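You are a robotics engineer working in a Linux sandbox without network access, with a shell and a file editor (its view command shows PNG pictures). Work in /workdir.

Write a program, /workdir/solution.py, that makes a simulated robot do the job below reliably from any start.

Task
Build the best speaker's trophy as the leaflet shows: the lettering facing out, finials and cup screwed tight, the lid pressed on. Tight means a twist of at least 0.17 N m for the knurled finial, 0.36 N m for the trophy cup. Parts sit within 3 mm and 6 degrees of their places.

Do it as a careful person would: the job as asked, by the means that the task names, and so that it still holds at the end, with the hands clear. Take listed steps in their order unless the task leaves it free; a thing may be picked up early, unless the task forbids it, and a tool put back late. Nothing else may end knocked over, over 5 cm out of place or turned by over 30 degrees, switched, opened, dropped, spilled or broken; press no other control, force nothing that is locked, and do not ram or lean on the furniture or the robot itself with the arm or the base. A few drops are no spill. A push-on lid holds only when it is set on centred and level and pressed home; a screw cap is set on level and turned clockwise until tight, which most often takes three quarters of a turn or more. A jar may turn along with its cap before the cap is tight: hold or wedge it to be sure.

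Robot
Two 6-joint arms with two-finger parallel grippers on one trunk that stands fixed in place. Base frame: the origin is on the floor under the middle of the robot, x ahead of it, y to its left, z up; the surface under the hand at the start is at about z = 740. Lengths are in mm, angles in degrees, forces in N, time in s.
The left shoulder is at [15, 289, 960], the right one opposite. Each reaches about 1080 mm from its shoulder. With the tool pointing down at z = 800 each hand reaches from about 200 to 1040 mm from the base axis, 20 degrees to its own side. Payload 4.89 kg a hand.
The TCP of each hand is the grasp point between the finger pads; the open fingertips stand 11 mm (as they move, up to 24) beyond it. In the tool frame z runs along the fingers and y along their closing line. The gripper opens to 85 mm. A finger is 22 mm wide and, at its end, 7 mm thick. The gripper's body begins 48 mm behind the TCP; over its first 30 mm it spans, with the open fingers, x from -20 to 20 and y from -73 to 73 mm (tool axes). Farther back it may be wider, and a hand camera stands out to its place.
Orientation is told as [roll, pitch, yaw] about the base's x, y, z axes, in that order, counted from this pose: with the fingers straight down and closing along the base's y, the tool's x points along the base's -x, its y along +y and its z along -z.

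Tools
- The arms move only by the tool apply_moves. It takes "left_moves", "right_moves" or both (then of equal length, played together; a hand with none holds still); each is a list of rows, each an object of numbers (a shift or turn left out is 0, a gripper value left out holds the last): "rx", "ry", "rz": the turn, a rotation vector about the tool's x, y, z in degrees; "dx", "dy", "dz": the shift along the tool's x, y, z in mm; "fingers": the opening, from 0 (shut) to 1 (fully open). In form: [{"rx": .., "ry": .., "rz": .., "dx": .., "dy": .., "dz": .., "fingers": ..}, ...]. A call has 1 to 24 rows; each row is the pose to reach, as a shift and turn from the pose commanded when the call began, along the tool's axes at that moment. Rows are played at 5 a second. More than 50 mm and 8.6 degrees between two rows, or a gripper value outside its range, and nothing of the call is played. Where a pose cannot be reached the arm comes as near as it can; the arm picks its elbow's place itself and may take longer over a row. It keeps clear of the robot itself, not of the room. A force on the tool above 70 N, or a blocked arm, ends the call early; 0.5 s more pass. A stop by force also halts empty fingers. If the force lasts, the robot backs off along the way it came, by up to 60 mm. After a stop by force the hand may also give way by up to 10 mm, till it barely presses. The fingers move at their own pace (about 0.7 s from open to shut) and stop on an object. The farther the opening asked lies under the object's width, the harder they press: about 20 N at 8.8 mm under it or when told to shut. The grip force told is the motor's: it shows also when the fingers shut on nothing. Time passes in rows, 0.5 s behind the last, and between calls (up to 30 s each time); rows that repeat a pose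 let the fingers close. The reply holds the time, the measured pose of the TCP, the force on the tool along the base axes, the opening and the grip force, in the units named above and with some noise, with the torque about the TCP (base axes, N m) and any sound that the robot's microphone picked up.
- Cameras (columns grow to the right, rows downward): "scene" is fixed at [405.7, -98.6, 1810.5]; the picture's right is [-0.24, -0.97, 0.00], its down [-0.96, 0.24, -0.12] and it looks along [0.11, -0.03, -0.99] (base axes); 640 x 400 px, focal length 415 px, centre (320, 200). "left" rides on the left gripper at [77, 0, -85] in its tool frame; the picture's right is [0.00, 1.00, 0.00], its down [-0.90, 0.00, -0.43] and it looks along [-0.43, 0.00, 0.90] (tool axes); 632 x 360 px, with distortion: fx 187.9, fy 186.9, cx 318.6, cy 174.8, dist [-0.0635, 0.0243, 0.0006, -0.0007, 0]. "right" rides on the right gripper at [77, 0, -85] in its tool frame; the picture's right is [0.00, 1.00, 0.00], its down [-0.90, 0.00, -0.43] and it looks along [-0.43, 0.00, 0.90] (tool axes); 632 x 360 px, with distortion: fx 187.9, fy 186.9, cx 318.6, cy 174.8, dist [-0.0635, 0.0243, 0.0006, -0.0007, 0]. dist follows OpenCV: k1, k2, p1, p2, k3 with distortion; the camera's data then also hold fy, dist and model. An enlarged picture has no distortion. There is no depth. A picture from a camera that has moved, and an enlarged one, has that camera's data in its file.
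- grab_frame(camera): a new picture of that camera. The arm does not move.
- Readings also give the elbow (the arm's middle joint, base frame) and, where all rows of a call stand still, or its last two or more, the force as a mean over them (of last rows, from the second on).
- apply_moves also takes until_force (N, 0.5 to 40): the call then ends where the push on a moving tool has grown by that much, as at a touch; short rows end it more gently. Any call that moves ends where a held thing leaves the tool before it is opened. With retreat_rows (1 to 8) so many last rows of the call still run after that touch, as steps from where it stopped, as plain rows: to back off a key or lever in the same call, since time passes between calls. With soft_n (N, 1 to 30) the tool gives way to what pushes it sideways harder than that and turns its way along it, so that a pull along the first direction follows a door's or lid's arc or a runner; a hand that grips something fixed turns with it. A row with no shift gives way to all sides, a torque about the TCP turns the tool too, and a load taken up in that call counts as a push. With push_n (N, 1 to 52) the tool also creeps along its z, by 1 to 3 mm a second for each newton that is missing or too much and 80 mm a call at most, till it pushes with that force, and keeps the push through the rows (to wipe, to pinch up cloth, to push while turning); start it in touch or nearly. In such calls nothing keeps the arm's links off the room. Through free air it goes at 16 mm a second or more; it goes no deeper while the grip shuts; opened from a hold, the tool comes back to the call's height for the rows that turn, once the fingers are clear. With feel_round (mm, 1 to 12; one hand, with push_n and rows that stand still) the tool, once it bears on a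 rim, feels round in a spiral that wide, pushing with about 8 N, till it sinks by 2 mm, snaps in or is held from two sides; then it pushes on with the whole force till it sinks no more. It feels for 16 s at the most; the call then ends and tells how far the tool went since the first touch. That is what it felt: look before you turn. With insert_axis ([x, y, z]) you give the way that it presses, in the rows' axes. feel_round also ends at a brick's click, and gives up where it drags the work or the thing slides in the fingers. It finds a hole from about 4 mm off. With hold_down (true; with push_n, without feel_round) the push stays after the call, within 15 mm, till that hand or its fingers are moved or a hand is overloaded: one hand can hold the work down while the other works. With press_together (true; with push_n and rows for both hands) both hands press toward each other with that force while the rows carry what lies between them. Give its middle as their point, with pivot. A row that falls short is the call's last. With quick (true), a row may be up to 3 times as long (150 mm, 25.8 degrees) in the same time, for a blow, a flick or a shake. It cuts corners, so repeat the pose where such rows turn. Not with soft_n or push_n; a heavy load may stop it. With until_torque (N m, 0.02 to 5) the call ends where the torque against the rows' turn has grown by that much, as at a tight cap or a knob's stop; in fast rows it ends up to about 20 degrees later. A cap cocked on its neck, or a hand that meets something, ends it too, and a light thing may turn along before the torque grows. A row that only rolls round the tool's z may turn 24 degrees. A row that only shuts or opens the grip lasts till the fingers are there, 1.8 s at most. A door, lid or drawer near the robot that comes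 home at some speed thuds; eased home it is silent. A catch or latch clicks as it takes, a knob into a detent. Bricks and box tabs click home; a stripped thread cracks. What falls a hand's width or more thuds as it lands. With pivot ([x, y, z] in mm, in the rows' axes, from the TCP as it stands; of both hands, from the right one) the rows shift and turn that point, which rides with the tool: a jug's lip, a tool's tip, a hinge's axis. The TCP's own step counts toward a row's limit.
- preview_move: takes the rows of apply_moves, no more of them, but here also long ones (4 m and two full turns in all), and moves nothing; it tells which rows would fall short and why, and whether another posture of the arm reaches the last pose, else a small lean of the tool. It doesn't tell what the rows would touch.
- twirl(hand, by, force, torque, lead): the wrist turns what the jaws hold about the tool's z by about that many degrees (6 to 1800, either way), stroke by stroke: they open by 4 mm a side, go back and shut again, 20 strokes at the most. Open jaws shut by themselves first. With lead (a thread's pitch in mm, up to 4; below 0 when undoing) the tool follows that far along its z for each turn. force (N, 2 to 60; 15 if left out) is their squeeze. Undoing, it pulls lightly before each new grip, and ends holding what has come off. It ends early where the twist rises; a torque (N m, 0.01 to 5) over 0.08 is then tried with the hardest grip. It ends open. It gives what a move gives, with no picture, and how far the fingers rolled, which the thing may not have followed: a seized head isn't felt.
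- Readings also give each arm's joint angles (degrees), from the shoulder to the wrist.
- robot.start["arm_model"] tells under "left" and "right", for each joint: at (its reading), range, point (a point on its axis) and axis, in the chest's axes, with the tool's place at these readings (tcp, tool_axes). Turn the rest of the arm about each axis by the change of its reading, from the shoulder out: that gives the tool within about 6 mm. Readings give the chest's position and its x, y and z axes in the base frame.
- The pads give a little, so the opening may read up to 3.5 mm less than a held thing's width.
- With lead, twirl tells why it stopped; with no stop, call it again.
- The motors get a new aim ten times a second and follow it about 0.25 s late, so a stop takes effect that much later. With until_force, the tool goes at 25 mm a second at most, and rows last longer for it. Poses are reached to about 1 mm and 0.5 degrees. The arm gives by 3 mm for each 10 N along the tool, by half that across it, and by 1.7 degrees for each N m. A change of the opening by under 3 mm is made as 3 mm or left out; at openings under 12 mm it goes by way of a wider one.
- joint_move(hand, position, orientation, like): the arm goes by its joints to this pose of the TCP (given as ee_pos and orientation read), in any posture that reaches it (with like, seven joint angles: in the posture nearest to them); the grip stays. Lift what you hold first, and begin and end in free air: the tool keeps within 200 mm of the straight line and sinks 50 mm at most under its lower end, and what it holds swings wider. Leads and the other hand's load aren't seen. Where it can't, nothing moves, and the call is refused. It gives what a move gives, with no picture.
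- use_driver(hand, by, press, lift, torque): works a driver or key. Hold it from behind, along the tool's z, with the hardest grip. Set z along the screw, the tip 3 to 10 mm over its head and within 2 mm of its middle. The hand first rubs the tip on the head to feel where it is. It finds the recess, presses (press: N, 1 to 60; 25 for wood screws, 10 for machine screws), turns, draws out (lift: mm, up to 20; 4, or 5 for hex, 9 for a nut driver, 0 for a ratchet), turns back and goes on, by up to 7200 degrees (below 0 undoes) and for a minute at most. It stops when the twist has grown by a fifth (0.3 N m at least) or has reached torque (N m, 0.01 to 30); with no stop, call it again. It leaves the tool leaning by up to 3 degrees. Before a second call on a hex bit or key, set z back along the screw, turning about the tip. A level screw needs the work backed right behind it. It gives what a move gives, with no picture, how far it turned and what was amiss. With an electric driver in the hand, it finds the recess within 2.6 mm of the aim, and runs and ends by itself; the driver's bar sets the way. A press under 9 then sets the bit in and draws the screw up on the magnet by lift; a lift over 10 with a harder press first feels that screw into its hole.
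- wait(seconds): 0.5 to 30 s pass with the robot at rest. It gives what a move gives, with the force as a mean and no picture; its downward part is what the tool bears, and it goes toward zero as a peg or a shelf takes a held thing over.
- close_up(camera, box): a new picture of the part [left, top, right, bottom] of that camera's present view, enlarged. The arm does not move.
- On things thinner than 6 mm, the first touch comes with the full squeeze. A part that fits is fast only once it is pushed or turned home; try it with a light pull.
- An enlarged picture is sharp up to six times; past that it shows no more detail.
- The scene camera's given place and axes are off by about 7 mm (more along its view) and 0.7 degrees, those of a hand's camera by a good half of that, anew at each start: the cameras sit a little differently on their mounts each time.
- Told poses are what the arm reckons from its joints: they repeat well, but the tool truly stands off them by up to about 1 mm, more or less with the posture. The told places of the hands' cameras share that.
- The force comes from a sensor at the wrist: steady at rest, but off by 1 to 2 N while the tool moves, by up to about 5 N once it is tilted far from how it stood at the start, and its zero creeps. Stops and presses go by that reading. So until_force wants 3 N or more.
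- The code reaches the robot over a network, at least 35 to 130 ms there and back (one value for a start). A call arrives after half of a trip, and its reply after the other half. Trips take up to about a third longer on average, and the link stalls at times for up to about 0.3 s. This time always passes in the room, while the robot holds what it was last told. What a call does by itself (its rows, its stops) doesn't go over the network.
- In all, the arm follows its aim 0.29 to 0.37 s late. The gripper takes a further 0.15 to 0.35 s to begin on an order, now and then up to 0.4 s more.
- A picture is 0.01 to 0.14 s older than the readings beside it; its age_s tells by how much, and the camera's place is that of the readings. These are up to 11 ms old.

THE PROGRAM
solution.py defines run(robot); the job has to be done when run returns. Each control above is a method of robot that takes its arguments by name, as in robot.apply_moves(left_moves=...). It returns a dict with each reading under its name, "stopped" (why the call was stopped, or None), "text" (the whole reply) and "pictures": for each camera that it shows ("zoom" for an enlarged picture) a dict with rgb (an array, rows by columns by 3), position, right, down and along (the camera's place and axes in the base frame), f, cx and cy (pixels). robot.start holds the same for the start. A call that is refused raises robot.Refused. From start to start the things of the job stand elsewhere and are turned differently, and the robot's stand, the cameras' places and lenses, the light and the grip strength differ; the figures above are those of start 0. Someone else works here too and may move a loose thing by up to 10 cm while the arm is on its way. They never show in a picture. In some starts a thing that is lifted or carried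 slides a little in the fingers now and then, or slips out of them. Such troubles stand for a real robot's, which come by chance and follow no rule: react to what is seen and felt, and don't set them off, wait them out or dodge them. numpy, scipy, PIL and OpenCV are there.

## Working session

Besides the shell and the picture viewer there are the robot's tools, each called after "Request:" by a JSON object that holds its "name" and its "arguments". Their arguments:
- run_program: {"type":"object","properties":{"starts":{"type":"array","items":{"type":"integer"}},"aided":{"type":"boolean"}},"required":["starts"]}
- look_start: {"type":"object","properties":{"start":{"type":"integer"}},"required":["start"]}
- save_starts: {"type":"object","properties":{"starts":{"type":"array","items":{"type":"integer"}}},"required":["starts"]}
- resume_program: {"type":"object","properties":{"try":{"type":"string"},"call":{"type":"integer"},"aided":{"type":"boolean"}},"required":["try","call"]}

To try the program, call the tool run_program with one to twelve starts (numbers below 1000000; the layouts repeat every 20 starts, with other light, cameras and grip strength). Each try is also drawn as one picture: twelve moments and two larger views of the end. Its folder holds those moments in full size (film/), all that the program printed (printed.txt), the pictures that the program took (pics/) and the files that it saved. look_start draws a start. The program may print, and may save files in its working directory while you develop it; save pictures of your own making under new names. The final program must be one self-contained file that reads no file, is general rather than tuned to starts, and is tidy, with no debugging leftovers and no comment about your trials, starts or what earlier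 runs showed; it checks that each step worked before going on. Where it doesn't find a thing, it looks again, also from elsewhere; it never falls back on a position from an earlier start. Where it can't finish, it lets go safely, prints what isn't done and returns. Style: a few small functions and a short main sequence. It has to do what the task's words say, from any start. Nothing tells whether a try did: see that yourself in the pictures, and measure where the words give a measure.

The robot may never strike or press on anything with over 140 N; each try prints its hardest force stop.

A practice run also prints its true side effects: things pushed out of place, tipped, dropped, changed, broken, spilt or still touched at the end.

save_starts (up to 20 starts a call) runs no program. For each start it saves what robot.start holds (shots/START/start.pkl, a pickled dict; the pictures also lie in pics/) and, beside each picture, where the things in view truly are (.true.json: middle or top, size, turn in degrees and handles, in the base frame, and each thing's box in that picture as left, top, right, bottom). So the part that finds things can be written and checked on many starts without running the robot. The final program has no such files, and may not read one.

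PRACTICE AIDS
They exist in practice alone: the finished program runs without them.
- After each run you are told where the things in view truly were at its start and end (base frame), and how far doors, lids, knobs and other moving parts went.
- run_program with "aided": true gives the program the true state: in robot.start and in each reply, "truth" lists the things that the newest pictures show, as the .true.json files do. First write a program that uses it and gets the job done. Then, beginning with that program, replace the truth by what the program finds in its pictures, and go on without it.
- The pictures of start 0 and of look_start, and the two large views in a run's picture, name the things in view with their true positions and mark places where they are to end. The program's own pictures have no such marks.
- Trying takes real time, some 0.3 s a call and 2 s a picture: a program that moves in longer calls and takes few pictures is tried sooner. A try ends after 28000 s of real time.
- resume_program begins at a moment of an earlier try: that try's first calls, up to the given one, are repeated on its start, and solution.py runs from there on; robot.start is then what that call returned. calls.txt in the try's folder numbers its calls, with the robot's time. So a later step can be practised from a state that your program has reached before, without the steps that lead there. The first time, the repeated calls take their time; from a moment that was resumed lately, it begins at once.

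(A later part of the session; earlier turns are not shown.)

```bash
cd /workdir && ls -la . src dev runs && cat src/10_shapes.py
```

```text
.:
total 104
drwxr-xr-x  9 agent agent  4096 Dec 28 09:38 .
drwxr-xr-x 22 root  root   4096 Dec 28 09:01 ..
-rw-r--r--  1 agent agent 30769 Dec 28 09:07 all.txt
drwxr-xr-x  2 agent agent  4096 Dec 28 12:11 dev
drwxr-xr-x  2 agent agent  4096 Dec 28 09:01 pics
drwxr-xr-x 27 agent agent  4096 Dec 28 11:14 runs
drwxr-xr-x 22 agent agent  4096 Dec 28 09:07 shots
-rw-r--r--  1 agent agent 33474 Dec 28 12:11 solution.py
drwxr-xr-x  2 agent agent  4096 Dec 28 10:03 src
drwxr-xr-x  3 agent agent  4096 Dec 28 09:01 start0
drwxr-xr-x  2 agent agent  4096 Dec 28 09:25 tmp

dev:
total 140
drwxr-xr-x 2 agent agent  4096 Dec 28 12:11 .
drwxr-xr-x 9 agent agent  4096 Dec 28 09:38 ..
-rwxr-xr-x 1 agent agent   213 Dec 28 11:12 brief.sh
-rw-r--r-- 1 agent agent   256 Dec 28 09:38 build.py
-rw-r--r-- 1 agent agent  1973 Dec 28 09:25 cal0.py
-rw-r--r-- 1 agent agent  1665 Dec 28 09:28 cal1.py
-rw-r--r-- 1 agent agent  1001 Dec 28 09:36 col.py
-rw-r--r-- 1 agent agent  3515 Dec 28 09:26 core1.py
-rw-r--r-- 1 agent agent  2504 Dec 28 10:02 dbg.py
-rw-r--r-- 1 agent agent  1945 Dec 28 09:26 dims.py
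-rw-r--r-- 1 agent agent  1211 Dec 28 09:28 dims2.py
-rw-r--r-- 1 agent agent   407 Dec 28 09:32 g.py
-rw-r--r-- 1 agent agent   939 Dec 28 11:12 held.py
-rw-r--r-- 1 agent agent  2775 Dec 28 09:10 lib0.py
-rw-r--r-- 1 agent agent  1337 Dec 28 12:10 load.py
-rw-r--r-- 1 agent agent   773 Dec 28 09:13 mont.py
-rw-r--r-- 1 agent agent 33474 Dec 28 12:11 sol.py
-rw-r--r-- 1 agent agent  1836 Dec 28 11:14 st8.py
-rw-r--r-- 1 agent agent   907 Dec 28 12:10 t1.py
-rw-r--r-- 1 agent agent  2503 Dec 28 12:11 t2.py
-rw-r--r-- 1 agent agent  1384 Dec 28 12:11 t3.py
-rw-r--r-- 1 agent agent   711 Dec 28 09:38 tcal.py
-rw-r--r-- 1 agent agent  1307 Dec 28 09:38 tfind.py
-rw-r--r-- 1 agent agent  1598 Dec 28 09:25 vis0.py
-rw-r--r-- 1 agent agent  1010 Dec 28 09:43 x1.py
-rw-r--r-- 1 agent agent  3637 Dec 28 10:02 x2.py
-rw-r--r-- 1 agent agent  2708 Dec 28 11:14 x3.py

runs:
total 108
drwxr-xr-x 27 agent agent 4096 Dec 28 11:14 .
drwxr-xr-x  9 agent agent 4096 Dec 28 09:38 ..
drwxr-xr-x  4 agent agent 4096 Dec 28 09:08 002_start6
drwxr-xr-x  4 agent agent 4096 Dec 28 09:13 003_start6
drwxr-xr-x  4 agent agent 4096 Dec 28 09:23 004_start6
drwxr-xr-x  4 agent agent 4096 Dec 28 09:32 005_start6
drwxr-xr-x  4 agent agent 4096 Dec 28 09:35 006_start20
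drwxr-xr-x  4 agent agent 4096 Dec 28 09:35 006_start21
drwxr-xr-x  4 agent agent 4096 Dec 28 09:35 006_start22
drwxr-xr-x  4 agent agent 4096 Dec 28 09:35 006_start23
drwxr-xr-x  4 agent agent 4096 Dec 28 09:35 006_start24
drwxr-xr-x  4 agent agent 4096 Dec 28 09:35 006_start25
drwxr-xr-x  4 agent agent 4096 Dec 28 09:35 006_start26
drwxr-xr-x  4 agent agent 4096 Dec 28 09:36 006_start27
drwxr-xr-x  4 agent agent 4096 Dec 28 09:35 006_start28
drwxr-xr-x  4 agent agent 4096 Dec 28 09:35 006_start29
drwxr-xr-x  4 agent agent 4096 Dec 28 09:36 006_start30
drwxr-xr-x  4 agent agent 4096 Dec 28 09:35 006_start31
drwxr-xr-x  4 agent agent 4096 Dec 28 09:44 007_start20
drwxr-xr-x  4 agent agent 4096 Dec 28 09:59 008_start20
drwxr-xr-x  4 agent agent 4096 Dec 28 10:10 009_start20
drwxr-xr-x  4 agent agent 4096 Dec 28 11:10 009_start21
drwxr-xr-x  4 agent agent 4096 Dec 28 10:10 009_start22
drwxr-xr-x  4 agent agent 4096 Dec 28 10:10 009_start23
drwxr-xr-x  4 agent agent 4096 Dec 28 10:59 009_start24
drwxr-xr-x  4 agent agent 4096 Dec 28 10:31 009_start25
drwxr-xr-x  4 agent agent 4096 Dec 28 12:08 010_start20

src:
total 56
drwxr-xr-x 2 agent agent 4096 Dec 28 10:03 .
drwxr-xr-x 9 agent agent 4096 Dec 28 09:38 ..
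-rw-r--r-- 1 agent agent 8586 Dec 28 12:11 10_shapes.py
-rw-r--r-- 1 agent agent 8514 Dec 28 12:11 20_vision.py
-rw-r--r-- 1 agent agent 3025 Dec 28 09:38 30_find.py
-rw-r--r-- 1 agent agent 4616 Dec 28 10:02 40_hand.py
-rw-r--r-- 1 agent agent 8733 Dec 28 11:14 50_job.py
"""Builds the best speaker's trophy in the order of its leaflet.

The right hand does the work. Its camera finds every part by fitting the part's known
shape to the edges and colours in a picture. Lengths are in mm, angles in degrees,
poses are 4 x 4 matrices in the robot's base frame.
"""
from collections import namedtuple
from functools import cached_property, lru_cache

import cv2
import numpy as np
from numpy.linalg import inv, norm
from scipy.spatial import ConvexHull
from scipy.spatial.transform import Rotation


# ---------------------------------------------------------------- poses

def pose(shift=(0, 0, 0), turn=(0, 0, 0)):
    """The pose with this position and this rotation vector."""
    T = np.eye(4)
    T[:3, :3] = Rotation.from_rotvec(np.array(turn, float), degrees=True).as_matrix()
    T[:3, 3] = shift
    return T


def spin(yaw):
    return pose(turn=(0, 0, yaw))


def raised(T, height):
    return pose((0, 0, height)) @ T


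def moved(T, points):
    return np.asarray(points, float) @ T[:3, :3].T + T[:3, 3]


def twist(T):
    """A pose as six numbers: its position and its rotation vector."""
    return np.r_[T[:3, 3], Rotation.from_matrix(T[:3, :3]).as_rotvec(degrees=True)]


def heading(T):
    """How far the pose's y axis is turned from the base's y, seen from above."""
    return np.degrees(np.arctan2(-T[0, 1], T[1, 1]))


def wrapped(angle, period=360):
    return (angle + period / 2) % period - period / 2


# ---------------------------------------------------------------- shapes

TABLE, GOLD, BLUE, GREY, WOOD = range(5)


class Shape:
    """Convex pieces (points, colour), with flat marks such as holes (ring, normal, colour)."""

    def __init__(self, pieces, marks=()):
        self.pieces, self.marks = list(pieces), list(marks)
        self.planes, edges = [], []
        for points, colour in self.pieces:
            hull = ConvexHull(points)
            self.planes.append(np.unique(hull.equations.round(5), axis=0))
            face, corner = np.nonzero(hull.neighbors > np.arange(len(hull.neighbors))[:, None])
            a, b = points[hull.simplices[face, corner - 1]], points[hull.simplices[face, corner - 2]]
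            n, m = hull.equations[face, :3], hull.equations[hull.neighbors[face, corner], :3]
            bend = (n * m).sum(1)
            edges.append(np.c_[a, b, n, m, -1.2 * (n + m), bend < 0.5, np.full(len(a), colour)][bend < 0.99999])
        for ring, normal, colour in self.marks:
            outward = 2 * (ring - ring.mean(0)) / norm(ring - ring.mean(0), axis=1, keepdims=True)
            n = np.tile(normal, (len(ring), 1))
            edges.append(np.c_[ring, np.roll(ring, 1, 0), n, n, outward, np.tile([1, colour], (len(ring), 1))])
        edges = np.vstack(edges)
        self.a, self.b, self.n, self.m, self.inward = np.split(edges[:, :15], 5, axis=1)
        self.sharp, self.colour = edges[:, 15] > 0, edges[:, 16].astype(int)
        self.points = np.vstack([points for points, _ in self.pieces])
        self.middle = (self.points.min(0) + self.points.max(0)) / 2
        self.radius = norm(self.points - self.middle, axis=1).max()

    def joined(self, other, T):
        """This shape with another one set on it at T."""
        return Shape(self.pieces + [(moved(T, p), c) for p, c in other.pieces],
                     self.marks + [(moved(T, r), T[:3, :3] @ n, c) for r, n, c in other.marks])

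    def hides(self, eye, points):
        """Which of the points lie behind or inside this shape, seen from the eye."""
        hidden = np.zeros(len(points), bool)
        for planes in self.planes:
            near = planes[:, :3] @ eye + planes[:, 3] + 0.15
            far = points @ planes[:, :3].T + planes[:, 3] + 0.15
            open_ = np.flatnonzero(~((near > 0) & (far > 0)).any(1))
            cut = near / (near - far[open_] + 1e-12)
            enter = np.where(near > 0, cut, 0).max(1)
            leave = np.where((near <= 0) & (far[open_] > 0), cut, 1).min(1)
            hidden[open_[enter < leave]] = True
        return hidden

    def outline(self, eye, step):
        """Points on the edges that show from the eye, step radians apart, and each one's edge."""
        facing = ((eye - self.a) * self.n).sum(1) > 0
        shown = np.flatnonzero((facing != (((eye - self.a) * self.m).sum(1) > 0)) | (facing & self.sharp))
        a, along = self.a[shown], (self.b - self.a)[shown]
        length = norm(np.cross(a - eye, along), axis=1) / ((a - eye) ** 2).sum(1)
        ends = np.cumsum(length)
        at = np.arange(step / 2, ends[-1], step)
        i = np.searchsorted(ends, at)
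        points = a[i] + along[i] * (1 - (ends[i] - at) / length[i])[:, None]
        free = ~self.hides(eye, points)
        return points[free], shown[i][free]

    @cached_property
    def skin(self):
        """Points all over the surface, a few mm apart."""
        points, step = [], 8
        for corners, _ in self.pieces:
            for a, b, c in corners[ConvexHull(corners).simplices]:
                n = int(max(norm(a - b), norm(b - c), norm(c - a)) / step) + 1
                points += [a + (b - a) * i / n + (c - a) * j / n for i in range(n + 1) for j in range(n + 1 - i)]
        points = np.array(points)
        return points[np.unique((points / 5).round(), axis=0, return_index=True)[1]]


def circle(r, z, x=0, y=0):
    angle = np.linspace(0, 2 * np.pi, 36, endpoint=False)
    return np.c_[x + r * np.cos(angle), y + r * np.sin(angle), np.full(36, z)]


def oblong(length, width, z, x=0, y=0):
    return np.array([[x + i * length / 2, y + j * width / 2, z] for i, j in ((1, 1), (-1, 1), (-1, -1), (1, -1))])


def box(length, width, low, high, x=0, y=0):
    return np.r_[oblong(length, width, low, x, y), oblong(length, width, high, x, y)]


def turned(*profile, x=0, y=0):
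    return np.vstack([circle(r, z, x, y) for r, z in profile])


def rod(low, high, x=0, y=0):
    return turned((3, low), (3, high - 1.3), (1.8, high), x=x, y=y)


def tube(x0, z0, x1, z1):
    ball = turned((1, -1.75), (2, 0), (1, 1.75))[::4]
    return np.r_[ball + (x0, 0, z0), ball + (x1, 0, z1)]


def bore(radius, height, colour, x=0):
    return [(circle(radius, height, x), (0, 0, 1), colour), (circle(radius, 0, x), (0, 0, -1), colour)]


def make_shapes():
    """Every shape stands on z = 0, with its length along x and its front toward -y."""
    arc = np.radians(np.arange(0, 91, 15))
    head = np.array([[i * (15 + 7 * np.cos(a)), j * 4, 39 + k * (8 + 7 * np.sin(a))]
                     for a in arc for i in (-1, 1) for j in (-1, 1) for k in (-1, 1)])
    dots = [(circle(3, 4, x)[:, [0, 2, 1]] * (1, -1, 1) + (0, 0, 38), (0, -1, 0), GOLD) for x in (-11, 0, 11)]
    ball = turned(*[(11 * np.sin(a), 47 - 11 * np.cos(a)) for a in np.radians(np.arange(40, 176, 15))])
    bends = [(29, 52), (35, 52), (38, 47), (37, 33), (26, 27.5)]
    handles = [(tube(*p, *q) * (side, 1, 1), GOLD) for p, q in zip(bends, bends[1:]) for side in (-1, 1)]
    return {
        "base": Shape([(box(170, 90, 0, 28), GREY), (box(81, 13.2, 28, 40, y=-33), GOLD),
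                       (rod(28, 132, -55, 12), GREY), (rod(28, 132, 55, 12), GREY)],
                      [(oblong(71.2, 5.2, 40, y=-33), (0, 0, 1), GOLD), (oblong(12.7, 8.8, 28, y=12), (0, 0, 1), GREY)]),
        "holder": Shape([(box(160, 44, 0, 16), WOOD)]),
        "plate": Shape([(box(70, 4, 0, 34), GOLD)]),
        "bubble": Shape([(head, GOLD), (np.r_[oblong(12, 6, 12), oblong(18, 6, 25)], GOLD),
                         (box(12, 8, 0, 12), GOLD)], dots),
        "foot": Shape([(turned((20, 0), (20, 9.2), (19.2, 10)), GOLD)], bore(4.4, 10, GOLD)),
        "column": Shape([(turned((15, 0), (15, 67.7)), BLUE)], bore(3.5, 67, BLUE)),
        "shelf": Shape([(box(149.7, 51.6, 0, 12), GREY), (rod(12, 45), GREY)],
                       bore(3.7, 11.5, GREY, -55) + bore(3.7, 11.5, GREY, 55)),
        "finial": Shape([(turned((12.5, 0), (12.5, 16), (10.5, 20.5), (6, 24.3), (0.5, 26)), GOLD)]),
        "riser": Shape([(turned((17, 0), (17, 21.7)), BLUE), (turned((17.25, 8), (17.25, 14)), GOLD)],
                       bore(3.5, 21, BLUE)),
        "cup": Shape([(turned((16, 0), (16, 3), (8, 7)), GOLD), (turned((8, 6), (8, 13)), GOLD),
                      (turned((8, 12), (14, 16), (22, 24), (26, 36), (26.5, 58)), GOLD)] + handles,
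                     [(circle(23.3, 58), (0, 0, 1), GOLD)]),
        "lid": Shape([(turned((23, 0), (23, 6.5)), GOLD), (turned((27.5, 6), (27.5, 8), (7, 17)), GOLD),
                      (turned((6, 16), (7.8, 40)), GOLD), (ball, GREY)]),
    }


SHAPES = make_shapes()
```

```bash
cd /workdir && cat src/20_vision.py src/30_find.py
```

```text
# ---------------------------------------------------------------- seeing

class Lens:
    """What is learnt about the hand camera: its true mount, its scale, the table's colour in it."""

    def __init__(self):
        self.mount, self.scale, self.tint = np.eye(4), 1.0, None


class View:
    """An enlarged picture with its camera's place."""

    def __init__(self, picture, lens):
        self.rgb, self.lens = picture["rgb"].astype(np.float32), lens
        self.f, self.centre = picture["f"], np.array([picture["cx"], picture["cy"]]) - 0.5
        self.told = pose(picture["position"])
        axes = np.column_stack([picture["right"], picture["down"], picture["along"]])
        self.told[:3, :3] = Rotation.from_matrix(axes).as_matrix()
        smooth = np.log(cv2.GaussianBlur(self.rgb, (0, 0), 1) + 8)
        tint = smooth[..., :2] - smooth[..., 1:]
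        if lens.tint is None:
            lens.tint = np.median(tint.reshape(-1, 2), axis=0)
        red, yellow = np.moveaxis(tint - lens.tint, 2, 0)
        self.colours = np.select([(red > 0.18) & (abs(yellow - 0.2) < 0.28), yellow > 0.25, yellow < -0.3, yellow < -0.06],
                                 [WOOD, GOLD, BLUE, GREY], TABLE).astype(np.uint8)
        white = np.exp([lens.tint[0], 0, -lens.tint[1]]) * np.percentile(self.rgb[..., 1], 65)
        mix = np.array([[0.3, 0.5, 0.2], [1.2, 0, -1.2], [0.7, -1.4, 0.7]])
        self.channels, self.slopes = ((self.rgb / white) @ mix.T).astype(np.float32), {}

    @property
    def camera(self):
        return self.told @ self.lens.mount

    def project(self, points):
        camera = self.camera
        local = (points - camera[:3, 3]) @ camera[:3, :3]
        return local[..., :2] / np.maximum(local[..., 2:], 1) * self.f * self.lens.scale + self.centre

    def ground(self, pixel, z):
        """Where a pixel's ray comes down to the height z."""
        camera = self.camera
        ray = camera[:3, :3] @ np.r_[(pixel - self.centre) / self.f / self.lens.scale, 1]
        return camera[:3, 3] + ray * (z - camera[2, 3]) / min(ray[2], -0.01)

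    def pixel_size(self, point):
        return ((point - self.camera[:3, 3]) @ self.camera[:3, 2]) / self.f

    def edge(self, pixels, normals, blur):
        """The contrast across the normals at these pixels, less the contrast along them."""
        if blur not in self.slopes:
            smooth = cv2.GaussianBlur(self.channels, (0, 0), blur)
            dx, dy = cv2.Sobel(smooth, -1, 1, 0) * blur / 3, cv2.Sobel(smooth, -1, 0, 1) * blur / 3
            self.slopes[blur] = np.dstack([(dx * dx).sum(2), (dx * dy).sum(2), (dy * dy).sum(2)])
        xx, xy, yy = np.moveaxis(cv2.remap(self.slopes[blur], pixels.astype(np.float32), None, cv2.INTER_LINEAR), 2, 0)
        a, b = normals[..., 0], normals[..., 1]
        across = np.maximum(xx * a * a + 2 * xy * a * b + yy * b * b, 0)
        return np.sqrt(across) - np.sqrt(np.maximum(xx + yy - across, 0))

    def outline(self, shape, T, others=(), spacing=4):
        """The shape's visible edge points (in its own frame), their edges, pixels and normals."""
        eye = self.camera[:3, 3]
        points, edges = shape.outline(moved(inv(T), eye), spacing / self.f)
        pixels = self.project(moved(T, points))
        keep = ((pixels > 3) & (pixels < np.array(self.rgb.shape[1::-1]) - 4)).all(1)
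        for other, place in others:
            keep[keep] = ~other.hides(moved(inv(place), eye), moved(inv(place) @ T, points[keep]))
        points, edges, pixels = points[keep], edges[keep], pixels[keep]
        along = self.project(moved(T, points + 0.01 * (shape.b - shape.a)[edges])) - pixels
        return points, edges, pixels, along[:, ::-1] * (1, -1) / (norm(along, axis=1, keepdims=True) + 1e-12)


def agreement(views, shape, T, shifts, blur, others=()):
    """For each shift of T: the share of the outline that lies on an edge of the right colour."""
    total, count = np.zeros(len(shifts)), 1e-9
    for view in views:
        points, edges, _, normals = view.outline(shape, T, others, spacing=2 + blur / 2)
        if len(points) < 10:
            continue
        edge = view.edge(view.project(moved(T, points) + shifts[:, None]), normals, blur)
        inside = view.project(moved(T, points + shape.inward[edges]) + shifts[:, None]).astype(np.float32)
        seen, wanted = cv2.remap(view.colours, inside, None, cv2.INTER_NEAREST), shape.colour[edges]
        right = (seen == wanted) | ((seen == WOOD) & (wanted == GOLD))
        rarity = (((normals @ normals.T) ** 8).sum(1) + 3) ** -0.7
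        total += (np.sqrt(np.clip(edge / np.where(wanted == GREY, 0.15, 0.35), 0, 1)) * (0.3 + 0.7 * right)) @ rarity
        count += rarity.sum()
    return total / count


def search(views, shape, guesses, reach, others=(), axes=np.eye(3)[:2]):
    """The best pose among the guesses, each shifted by up to reach along two axes."""
    size = min(abs(view.pixel_size(moved(guesses[0], shape.middle))) for view in views)
    for _ in range(2):
        blur = int(np.clip(reach / size / 16, 1, 4))
        count = min(int(reach / size / blur) + 1, 24)
        ticks = np.linspace(-reach, reach, 2 * count + 1)
        shifts = np.stack(np.meshgrid(ticks, ticks), -1).reshape(-1, 2) @ axes
        scores = np.array([agreement(views, shape, T, shifts, blur, others) for T in guesses])
        i, j = np.unravel_index(scores.argmax(), scores.shape)
        guesses, reach = [pose(shifts[j]) @ guesses[i]], reach / count * 3
    return guesses[0]


def edge_targets(view, shape, T, reach, others):
    """For the shape's outline: its points, the nearest strong edges, normals and weights."""
    points, _, pixels, normals = view.outline(shape, T, others)
    if not len(points):
        return points, pixels, normals, np.zeros(0)
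    steps = np.arange(-reach, reach + 0.1, 0.25)
    edge = view.edge(pixels[:, None] + steps[:, None] * normals[:, None], normals[:, None], 1 if reach < 5 else 2)
    best = (edge * np.exp(-0.5 * (steps / reach) ** 2)).argmax(1)
    peak = edge[np.arange(len(edge)), best]
    crest = np.maximum(edge - 0.7 * peak[:, None], 0) * (abs(steps - steps[best][:, None]) < 1.3)
    offset = (crest * steps).sum(1) / (crest.sum(1) + 1e-9)
    weight = np.clip((peak - 0.02) / 0.1, 0, 1) * (best > 0) * (best < len(steps) - 1)
    return points, pixels + offset[:, None] * normals, normals, weight


def adjust(views, shape, place, spread, others=(), reaches=(8, 5, 3, 2, 2)):
    """Fits the numbers x, of the given spreads, so that the shape at place(x) lies on the edges."""
    spread = np.array(spread, float)
    x = np.zeros(len(spread))
    for reach in reaches:
        targets = [edge_targets(view, shape, place(x), reach, others) for view in views]

        def misses(x):
            T = place(x)
            return np.concatenate([((view.project(moved(T, points)) - pixels) * normals).sum(1)
                                   for view, (points, pixels, normals, _) in zip(views, targets)])

        weight, miss = np.concatenate([target[3] for target in targets]) / 4, misses(x)
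        slope = np.array([(misses(x + step) - miss) / 0.01 for step in 0.01 * np.eye(len(x))]).T
        change = np.zeros(len(x))
        for _ in range(8):
            trust = weight / (1 + ((miss + slope @ change) / (reach / 3)) ** 2)
            change = np.linalg.solve(slope.T @ (slope * trust[:, None]) + np.diag(spread ** -2),
                                     -slope.T @ (trust * miss) - x / spread ** 2)
        x = x + change
    return place(x)


def fit(views, shape, T, spread, others=(), axes=np.eye(4), reaches=(8, 5, 3, 2, 2)):
    """Refines T within the spreads (three shifts, three turns, along the given axes) and scores it."""
    frame = axes.copy()
    frame[:3, 3] = moved(T, shape.middle)
    local = inv(frame) @ T
    T = adjust(views, shape, lambda x: frame @ pose(x[:3], x[3:]) @ local, spread, others, reaches)
    return T, agreement(views, shape, T, np.zeros((1, 3)), 2, others)[0]


ON_TABLE = (30, 30, 0.2, 0.05, 0.05, 10)


def calibrate(views, lens, base):
    """Finds the camera's true mount and scale together with the base's pose, from several sides."""
    mount, scale = lens.mount, lens.scale

    def place(x):
        lens.mount, lens.scale = mount @ pose(x[:3], x[3:6]), scale * (1 + x[6] / 100)
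        return base @ pose(x[7:10], (0, 0, x[10]))

    return adjust(views, SHAPES["base"], place, (5, 5, 8, 0.7, 0.7, 0.7, 1, 20, 20, 2, 10),
                  reaches=(24, 16, 12, 8, 8, 5, 3, 3, 2, 2))


# ---------------------------------------------------------------- finding things on the table

SYMMETRY = {"base": 360, "holder": 360, "plate": 360, "bubble": 360, "shelf": 180, "cup": 180}
WORK_AREA = np.array([[170, -720], [930, 380]])


def patches(view, colour, height):
    """The places and areas of the patches of one colour, taken to lie at this height."""
    mask = view.colours == colour
    if colour == GREY:
        light = np.log(cv2.GaussianBlur(view.rgb[..., 1], (0, 0), 1) + 8)
        veins = cv2.GaussianBlur(abs(light - cv2.GaussianBlur(light, (0, 0), 2.5)), (0, 0), 3)
        mask &= veins > 0.012
    mask = cv2.morphologyEx(mask.astype(np.uint8), cv2.MORPH_OPEN, np.ones((3, 3)))
    found = []
    for border in cv2.findContours(mask, cv2.RETR_EXTERNAL, cv2.CHAIN_APPROX_NONE)[0]:
        ring = np.array([view.ground(pixel, height)[:2] for pixel in cv2.convexHull(border)[:, 0]], np.float32)
        middle = np.array(cv2.minAreaRect(ring)[0])
        if (middle > WORK_AREA[0]).all() and (middle < WORK_AREA[1]).all():
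            found.append((middle, cv2.contourArea(ring)))
    return found


def sightings(views, name, shape, rest, table):
    """Scored poses of a shape that rests in the given way, one for each patch that could be it."""
    body = moved(rest, max(shape.pieces, key=lambda piece: ConvexHull(piece[0]).volume)[0])
    colour = max(shape.pieces, key=lambda piece: ConvexHull(piece[0]).volume)[1]
    middle, area = (body.min(0) + body.max(0)) / 2, ConvexHull(body[:, :2]).volume
    period = SYMMETRY.get(name, 1) if abs(rest[2, 2]) > 0.99 else 360
    found, tried = [], []
    for view in views:
        for place, size in patches(view, colour, table + middle[2]):
            if 0.35 < size / area < 4 and all(norm(place - other) > 6 for other in tried):
                tried.append(place)
                guesses = [pose((*place, table), (0, 0, yaw)) @ pose(-middle * (1, 1, 0)) @ rest
                           for yaw in range(0, period, 10)]
                T, score = fit(views, shape, search(views, shape, guesses, 8 + shape.radius / 8), ON_TABLE,
                               reaches=(5, 3, 2))
                found.append((score * np.clip(size / area / 0.6, 0, 1) ** 0.5, name, T))
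    return found


def footprint(shape, T):
    return cv2.convexHull(moved(T, shape.points)[:, :2].astype(np.float32))


def best_apart(found, shapes, wanted):
    """Takes the best sightings that do not overlap, as many of each name as are wanted."""
    taken = []
    for score, name, T in sorted(found, key=lambda sighting: -sighting[0]):
        area = footprint(shapes[name], T)
        free = all(cv2.intersectConvexConvex(area, footprint(shapes[other], place))[0]
                   < 0.3 * min(cv2.contourArea(area), cv2.contourArea(footprint(shapes[other], place)))
                   for other, place in taken)
        if score > 0.5 and free and sum(other == name for other, _ in taken) < wanted.count(name):
            taken.append((name, T))
    return taken
```

```bash
cd /workdir && cat src/40_hand.py src/50_job.py
```

```text
# ---------------------------------------------------------------- the hand

DOWN = np.diag([-1.0, 1.0, -1.0, 1.0])
EYE = np.array([77.0, 0.0, -85.0])
GAZE = np.array([-0.4305, 0.0, 0.9025])
YAW_RANGE = (-125, 145)


class Trouble(Exception):
    """A step did not go as planned."""


def aimed(position, yaw, tilt=0, lean=0):
    """The tool's pose with the fingers down, then tilted away from the camera's side."""
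    return pose(position, (0, 0, yaw)) @ pose(turn=(0, -tilt, 0)) @ pose(turn=(lean, 0, 0)) @ DOWN


def bearing(T):
    """The numbers that aimed() takes for this pose."""
    yaw, pitch, lean = Rotation.from_matrix((T @ DOWN)[:3, :3]).as_euler("ZYX", degrees=True)
    return np.r_[T[:3, 3], wrapped(yaw - 10) + 10, -pitch, lean]


def fingertip(gap):
    """How far the fingers reach beyond the TCP at this opening."""
    return np.sqrt(57 ** 2 - (gap / 2 - 5) ** 2) - 32.3


@lru_cache
def gripper(gap):
    """The gripper's shape in the tool frame."""
    tip, inner = fingertip(gap), gap / 2
    finger = np.r_[oblong(22, 7, tip, y=inner + 3.5), box(22, 13, tip - 40, tip - 7, y=inner + 6.5)]
    knuckle = np.r_[oblong(30, 30, tip - 38, y=inner + 18), box(40, 62, -95, -58, y=44)]
    pieces = [points * (1, side, 1) for points in (finger, knuckle) for side in (1, -1)]
    pieces += [box(40, 60, -100, -48), box(96, 76, -220, -86, x=-10), box(60, 30, -125, -95, x=66),
               box(30, 28, -118, -86, x=81)]
    return Shape([(points, TABLE) for points in pieces[:5]]), Shape([(points, TABLE) for points in pieces])


class Hand:
    """One arm, with its last readings."""

    def __init__(self, robot, side):
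        self.robot, self.side, self.lens = robot, side, Lens()
        self.read(robot.start)

    def read(self, reply):
        self.T = pose(reply[self.side + "_ee_pos"])
        self.T[:3, :3] = Rotation.from_euler("xyz", reply[self.side + "_orientation"], degrees=True).as_matrix()
        self.T = self.T @ DOWN
        self.gap, self.roll = reply[self.side + "_finger_gap"], reply[self.side + "_joint angles"][-1]
        self.force = np.array(reply[self.side + "_contact_force"])
        self.torque = np.array(reply[self.side + "_ft_torque"])
        self.stopped = reply["stopped"]
        return reply

    def play(self, poses, gap=None, **guards):
        """Goes through the poses, one to a row; tells whether it got through without a stop."""
        for first in range(0, len(poses), 20):
            rows = [dict(zip(("dx", "dy", "dz", "rx", "ry", "rz"), twist(inv(self.T) @ T).tolist()))
                    for T in poses[first:first + 20]]
            if gap is not None:
                rows[0]["fingers"] = gap / 85
            self.read(self.robot.apply_moves(**{self.side + "_moves": rows}, **guards))
            if self.stopped:
                return False
        return True

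    def move(self, *stations, step=40, gap=None, **guards):
        """Goes straight from station to station, keeping the wrist within its range."""
        poses, here = [], bearing(self.T)
        for there in map(bearing, stations):
            count = int(max(norm((there - here)[:3]) / step, norm((there - here)[3:]) / 7.5)) + 1
            poses += [aimed(at[:3], *at[3:]) for at in np.linspace(here, there, count + 1)[1:]]
            here = there
        return self.play(poses + poses[-1:], gap, **guards)

    def open_to(self, gap):
        self.play([self.T], gap)
        self.rest()

    def rest(self):
        self.read(self.robot.wait(seconds=0.5))

    def picture(self, box):
        reply = self.robot.close_up(camera=self.side, box=[int(side) for side in box])
        return View(reply["pictures"]["zoom"], self.lens)

    def look(self, point, span):
        """An enlarged picture round the point, about span high there."""
        self.rest()
        ray = moved(inv(self.T), point) - EYE
        depth = max(ray @ GAZE, 30)
        slant = np.array([ray[1], ray @ np.cross(GAZE, (0, 1, 0))]) / depth
        half = np.clip(span * 94 / depth, 31, 150) * np.array([1.755, 1])
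        middle = np.clip((318.6, 174.8) + 187.5 * slant * (1 - 0.05 * min(slant @ slant, 1)), half, (632, 360) - half)
        return self.picture(np.r_[middle - half, middle + half])

    def fingers(self):
        """The part of the gripper that can hide things from its camera, with its pose."""
        return gripper(round(self.gap))[0], self.T


def facing(point, yaw, tilt, distance):
    """The tool's pose from which the camera looks straight at the point."""
    T = aimed((0, 0, 0), yaw, tilt)
    return pose(point - moved(T, EYE + distance * GAZE)) @ T


# ---------------------------------------------------------------- the job

Step = namedtuple("Step", "name place entry tip width tilt")

STEPS = [  # the part, its place on the base, how far it goes on or in, and where it is held
    Step("plate", (0, -33, 31), 9, 14, 4, 0),
    Step("bubble", (0, 12, 16), 12, 24, 8, 0),
    Step("foot", (-55, 12, 28), 104, 1.3, 40, 28),
    Step("foot", (55, 12, 28), 104, 1.3, 40, 28),
    Step("column", (-55, 12, 38), 94, 32, 30, 0),
    Step("column", (55, 12, 38), 94, 32, 30, 0),
    Step("shelf", (0, 12, 106), 26, 1.5, 52, 0),
    Step("finial", (-55, 12, 116), 16, 3, 25, 0),
    Step("finial", (55, 12, 116), 16, 3, 25, 0),
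    Step("riser", (0, 12, 116), 35, 4, 34, 0),
    Step("cup", (0, 12, 138), 13, 32, 53, 0),
    Step("lid", (0, 12, 190), 6, 17, 22, 0),
]
IN_HOLDER = {"plate": pose((-32, 0, 4)), "bubble": pose((50, 0, 4))}


class Thing:
    def __init__(self, name, T):
        self.name, self.shape, self.T = name, SHAPES[name], T

    @property
    def middle(self):
        return moved(self.T, self.shape.middle)


def clearance(T, gap, things):
    """How far the gripper stays from the things while it comes straight down to T."""
    points = np.vstack([moved(thing.T, thing.shape.skin) for thing in things])
    points = points[norm(points[:, :2] - T[:2, 3], axis=1) < 200]
    points = moved(inv(T), np.vstack([points - (0, 0, up) for up in (0, 15, 30, 50, 75)] + [T[:3, 3] - (0, 0, 500)]))
    return min((points @ planes[:, :3].T + planes[:, 3]).max(1).min() for planes in gripper(gap)[1].planes)


def in_range(T):
    return YAW_RANGE[0] <= bearing(T)[3] <= YAW_RANGE[1]


def turns(name):
    """The turns about its axis that leave a part looking the same."""
    return range(0, 360, SYMMETRY.get(name, 15))


class Bench:
    """The hand and what is known of the things before it."""

    def __init__(self, hand):
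        self.hand, self.things, self.trophy, self.table = hand, [], None, 740.0

    def around(self, thing):
        return [(other.shape, other.T) for other in self.things if other is not thing] + [self.hand.fingers()]

    def travel(self, T, gap=None, hang=30):
        """Goes to T over the top of everything, with what hangs this far under the TCP."""
        hand = self.hand
        top = max(moved(thing.T, thing.shape.points)[:, 2].max() for thing in self.things) + hang + 20
        over = [raised(at, max(top - at[2, 3], 0)) for at in (hand.T, T)]
        if not hand.move(*over, T, gap=gap):
            raise Trouble(f"the arm was stopped on its way: {hand.stopped}")

    def measure(self):
        """Looks at the base from all sides, which places it and sets the camera right."""
        hand, views = self.hand, []
        point = moved(self.trophy.T, (0, 0, 50))
        for side in ((-110, 0, 270), (-55, -25, 270), (0, 20, 310), (0, -30, 270), (65, 15, 310), (130, 0, 270)):
            hand.move(facing(point, *side))
            views.append(hand.look(point, 200))
        self.trophy.T = calibrate(views, hand.lens, self.trophy.T)
        self.table = self.trophy.T[2, 3]
        for thing in self.things:
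            if thing is not self.trophy:
                thing.T = raised(thing.T, self.table - 740)

    def places(self, step, grip):
        """The part's possible poses on the trophy, the roomiest for the hand first."""
        options = [self.trophy.T @ pose(step.place, (0, 0, yaw)) for yaw in turns("foot" if step.name == "cup" else step.name)]
        return sorted((T for T in options if in_range(T @ grip)),
                      key=lambda T: abs(bearing(T @ grip)[3] - 140 * (step.name in ("finial", "cup"))) / 40 - min(clearance(T @ grip, step.width + 12, self.things), 12))

    def best_grip(self, step, thing):
        """The tool's pose in the part's frame that leaves the most room round the open hand."""
        others = [other for other in self.things if other is not thing]
        corner = (step.tilt > 0) * np.array([5, 11])
        hold = aimed((corner[0], 0, step.tip), 0, -step.tilt) @ pose((corner[1], 0, -fingertip(step.width)))
        grips = [spin(yaw) @ hold for yaw in range(0, 360, 180 if step.name in SYMMETRY else 15)]
        grips = [grip for grip in grips if in_range(thing.T @ grip)
                 and any(in_range(self.trophy.T @ spin(yaw) @ grip) for yaw in turns(step.name))]
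        return max(grips, key=lambda grip: min(clearance(thing.T @ grip, step.width + 22, others), 15)
                   - abs(bearing(thing.T @ grip)[3]) / 30)

    def sight(self, thing, reach):
        """Looks at a thing closely and corrects its pose; tells how well its shape fits there."""
        view = self.hand.look(thing.middle, 2 * (thing.shape.radius + reach))
        others = self.around(thing)
        guesses = [thing.T @ spin(yaw) for yaw in (range(-9, 10, 3) if thing.name in SYMMETRY else [0])]
        T, score = fit([view], thing.shape, search([view], thing.shape, guesses, reach, others), ON_TABLE, others)
        note("sight", thing, view, T, score)
        if score > 0.6:
            thing.T = T
        return score

    def pick(self, step):
        hand = self.hand
        thing = next(thing for thing in self.things if thing.name == step.name)
        grip = self.best_grip(step, thing)
        above = thing.shape.points[:, 2].max() - step.tip + 12
        self.travel(raised(thing.T @ grip, above), step.width + 22)
        if self.sight(thing, 25) < 0.6:
            raise Trouble(f"the {step.name} is not where it was")
        hand.move(raised(thing.T @ grip, above - 5))
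        if not hand.move(thing.T @ grip, step=6, until_force=6):
            raise Trouble(f"the hand met something on its way down to the {step.name}")
        hand.open_to(0)
        if abs(hand.gap - step.width) > 4:
            raise Trouble(f"the fingers missed the {step.name}")
        self.things.remove(thing)
        held = inv(hand.T) @ thing.T
        held[1, 3] = 0
        if not hand.move(raised(hand.T, 30), step=15):
            raise Trouble(f"the {step.name} slipped")
        return thing, held

    def in_hand(self, thing, held):
        """The part's pose in the tool frame, from a picture."""
        hand = self.hand
        thing.T = hand.T @ held
        view = hand.look(thing.middle - (0, 0, 8), 1.6 * thing.shape.radius + 40)
        others = [hand.fingers()] + ([(self.trophy.shape, self.trophy.T)])
        T0, score0 = fit([view], thing.shape, thing.T, (1.5, 1, 0.3, 0.2, 0.2, 0.2), others, hand.T)
        note("heldtight", thing, view, T0, score0)
        return inv(hand.T) @ T0

    def line_up(self, step, thing, held, place):
        hand = self.hand
        held = self.in_hand(thing, held)
        view = hand.look(moved(self.trophy.T, (0, 0, step.place[2] * 0.7)), 190)
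        others = [(thing.shape, hand.T @ held)] + self.around(self.trophy)
        base, score = fit([view], self.trophy.shape, self.trophy.T, ON_TABLE, others)
        note("trophy", self.trophy, view, base, score)
        place = base @ inv(self.trophy.T) @ place
        self.trophy.T = base
        return held, place

    def put(self, step, thing, held):
        hand = self.hand
        place = self.places(step, inv(held))[0]
        if not hand.move(raised(hand.T, 0)) or hand.gap < step.width - 4:
            raise Trouble("lost")
        self.travel(raised(place @ inv(held), step.entry + (12 if step.tilt else 25)), hang=step.tip + 40)
        if hand.gap < step.width - 4:
            raise Trouble("lost")
        held, place = self.line_up(step, thing, held, place)
        seat = place @ inv(held)
        if not hand.move(raised(seat, step.entry + 4), step=6, until_force=6):
            note("early", hand.T[2, 3] - seat[2, 3])
        if step.name in ("finial", "cup", "lid"):
            hand.move(raised(seat, -3), step=1.5, until_force=4)
            note("set on", hand.T[2, 3] - seat[2, 3])
        elif not hand.move(raised(seat, step.entry - 5), step=1.5, until_force=8):
            note("blocked", hand.T[2, 3] - seat[2, 3])
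            hand.play([hand.T] * 3, push_n=8, feel_round=4)
            note("felt", hand.T[2, 3] - seat[2, 3])
            hand.move(raised(hand.T, seat[2, 3] - hand.T[2, 3]), step=4, until_force=6)
        else:
            if step.entry > 15:
                hand.move(raised(seat, 5), step=6, until_force=8)
            hand.move(raised(seat, 0.3), step=1.5, until_force=5)
            note("seated", hand.T[2, 3] - seat[2, 3])
        return place

    def let_go(self, step, thing, place):
        hand = self.hand
        hand.open_to(step.width + 14)
        hand.play([raised(hand.T, 30), raised(hand.T, 60)])
        self.trophy.shape = self.trophy.shape.joined(thing.shape, inv(self.trophy.T) @ place)
```

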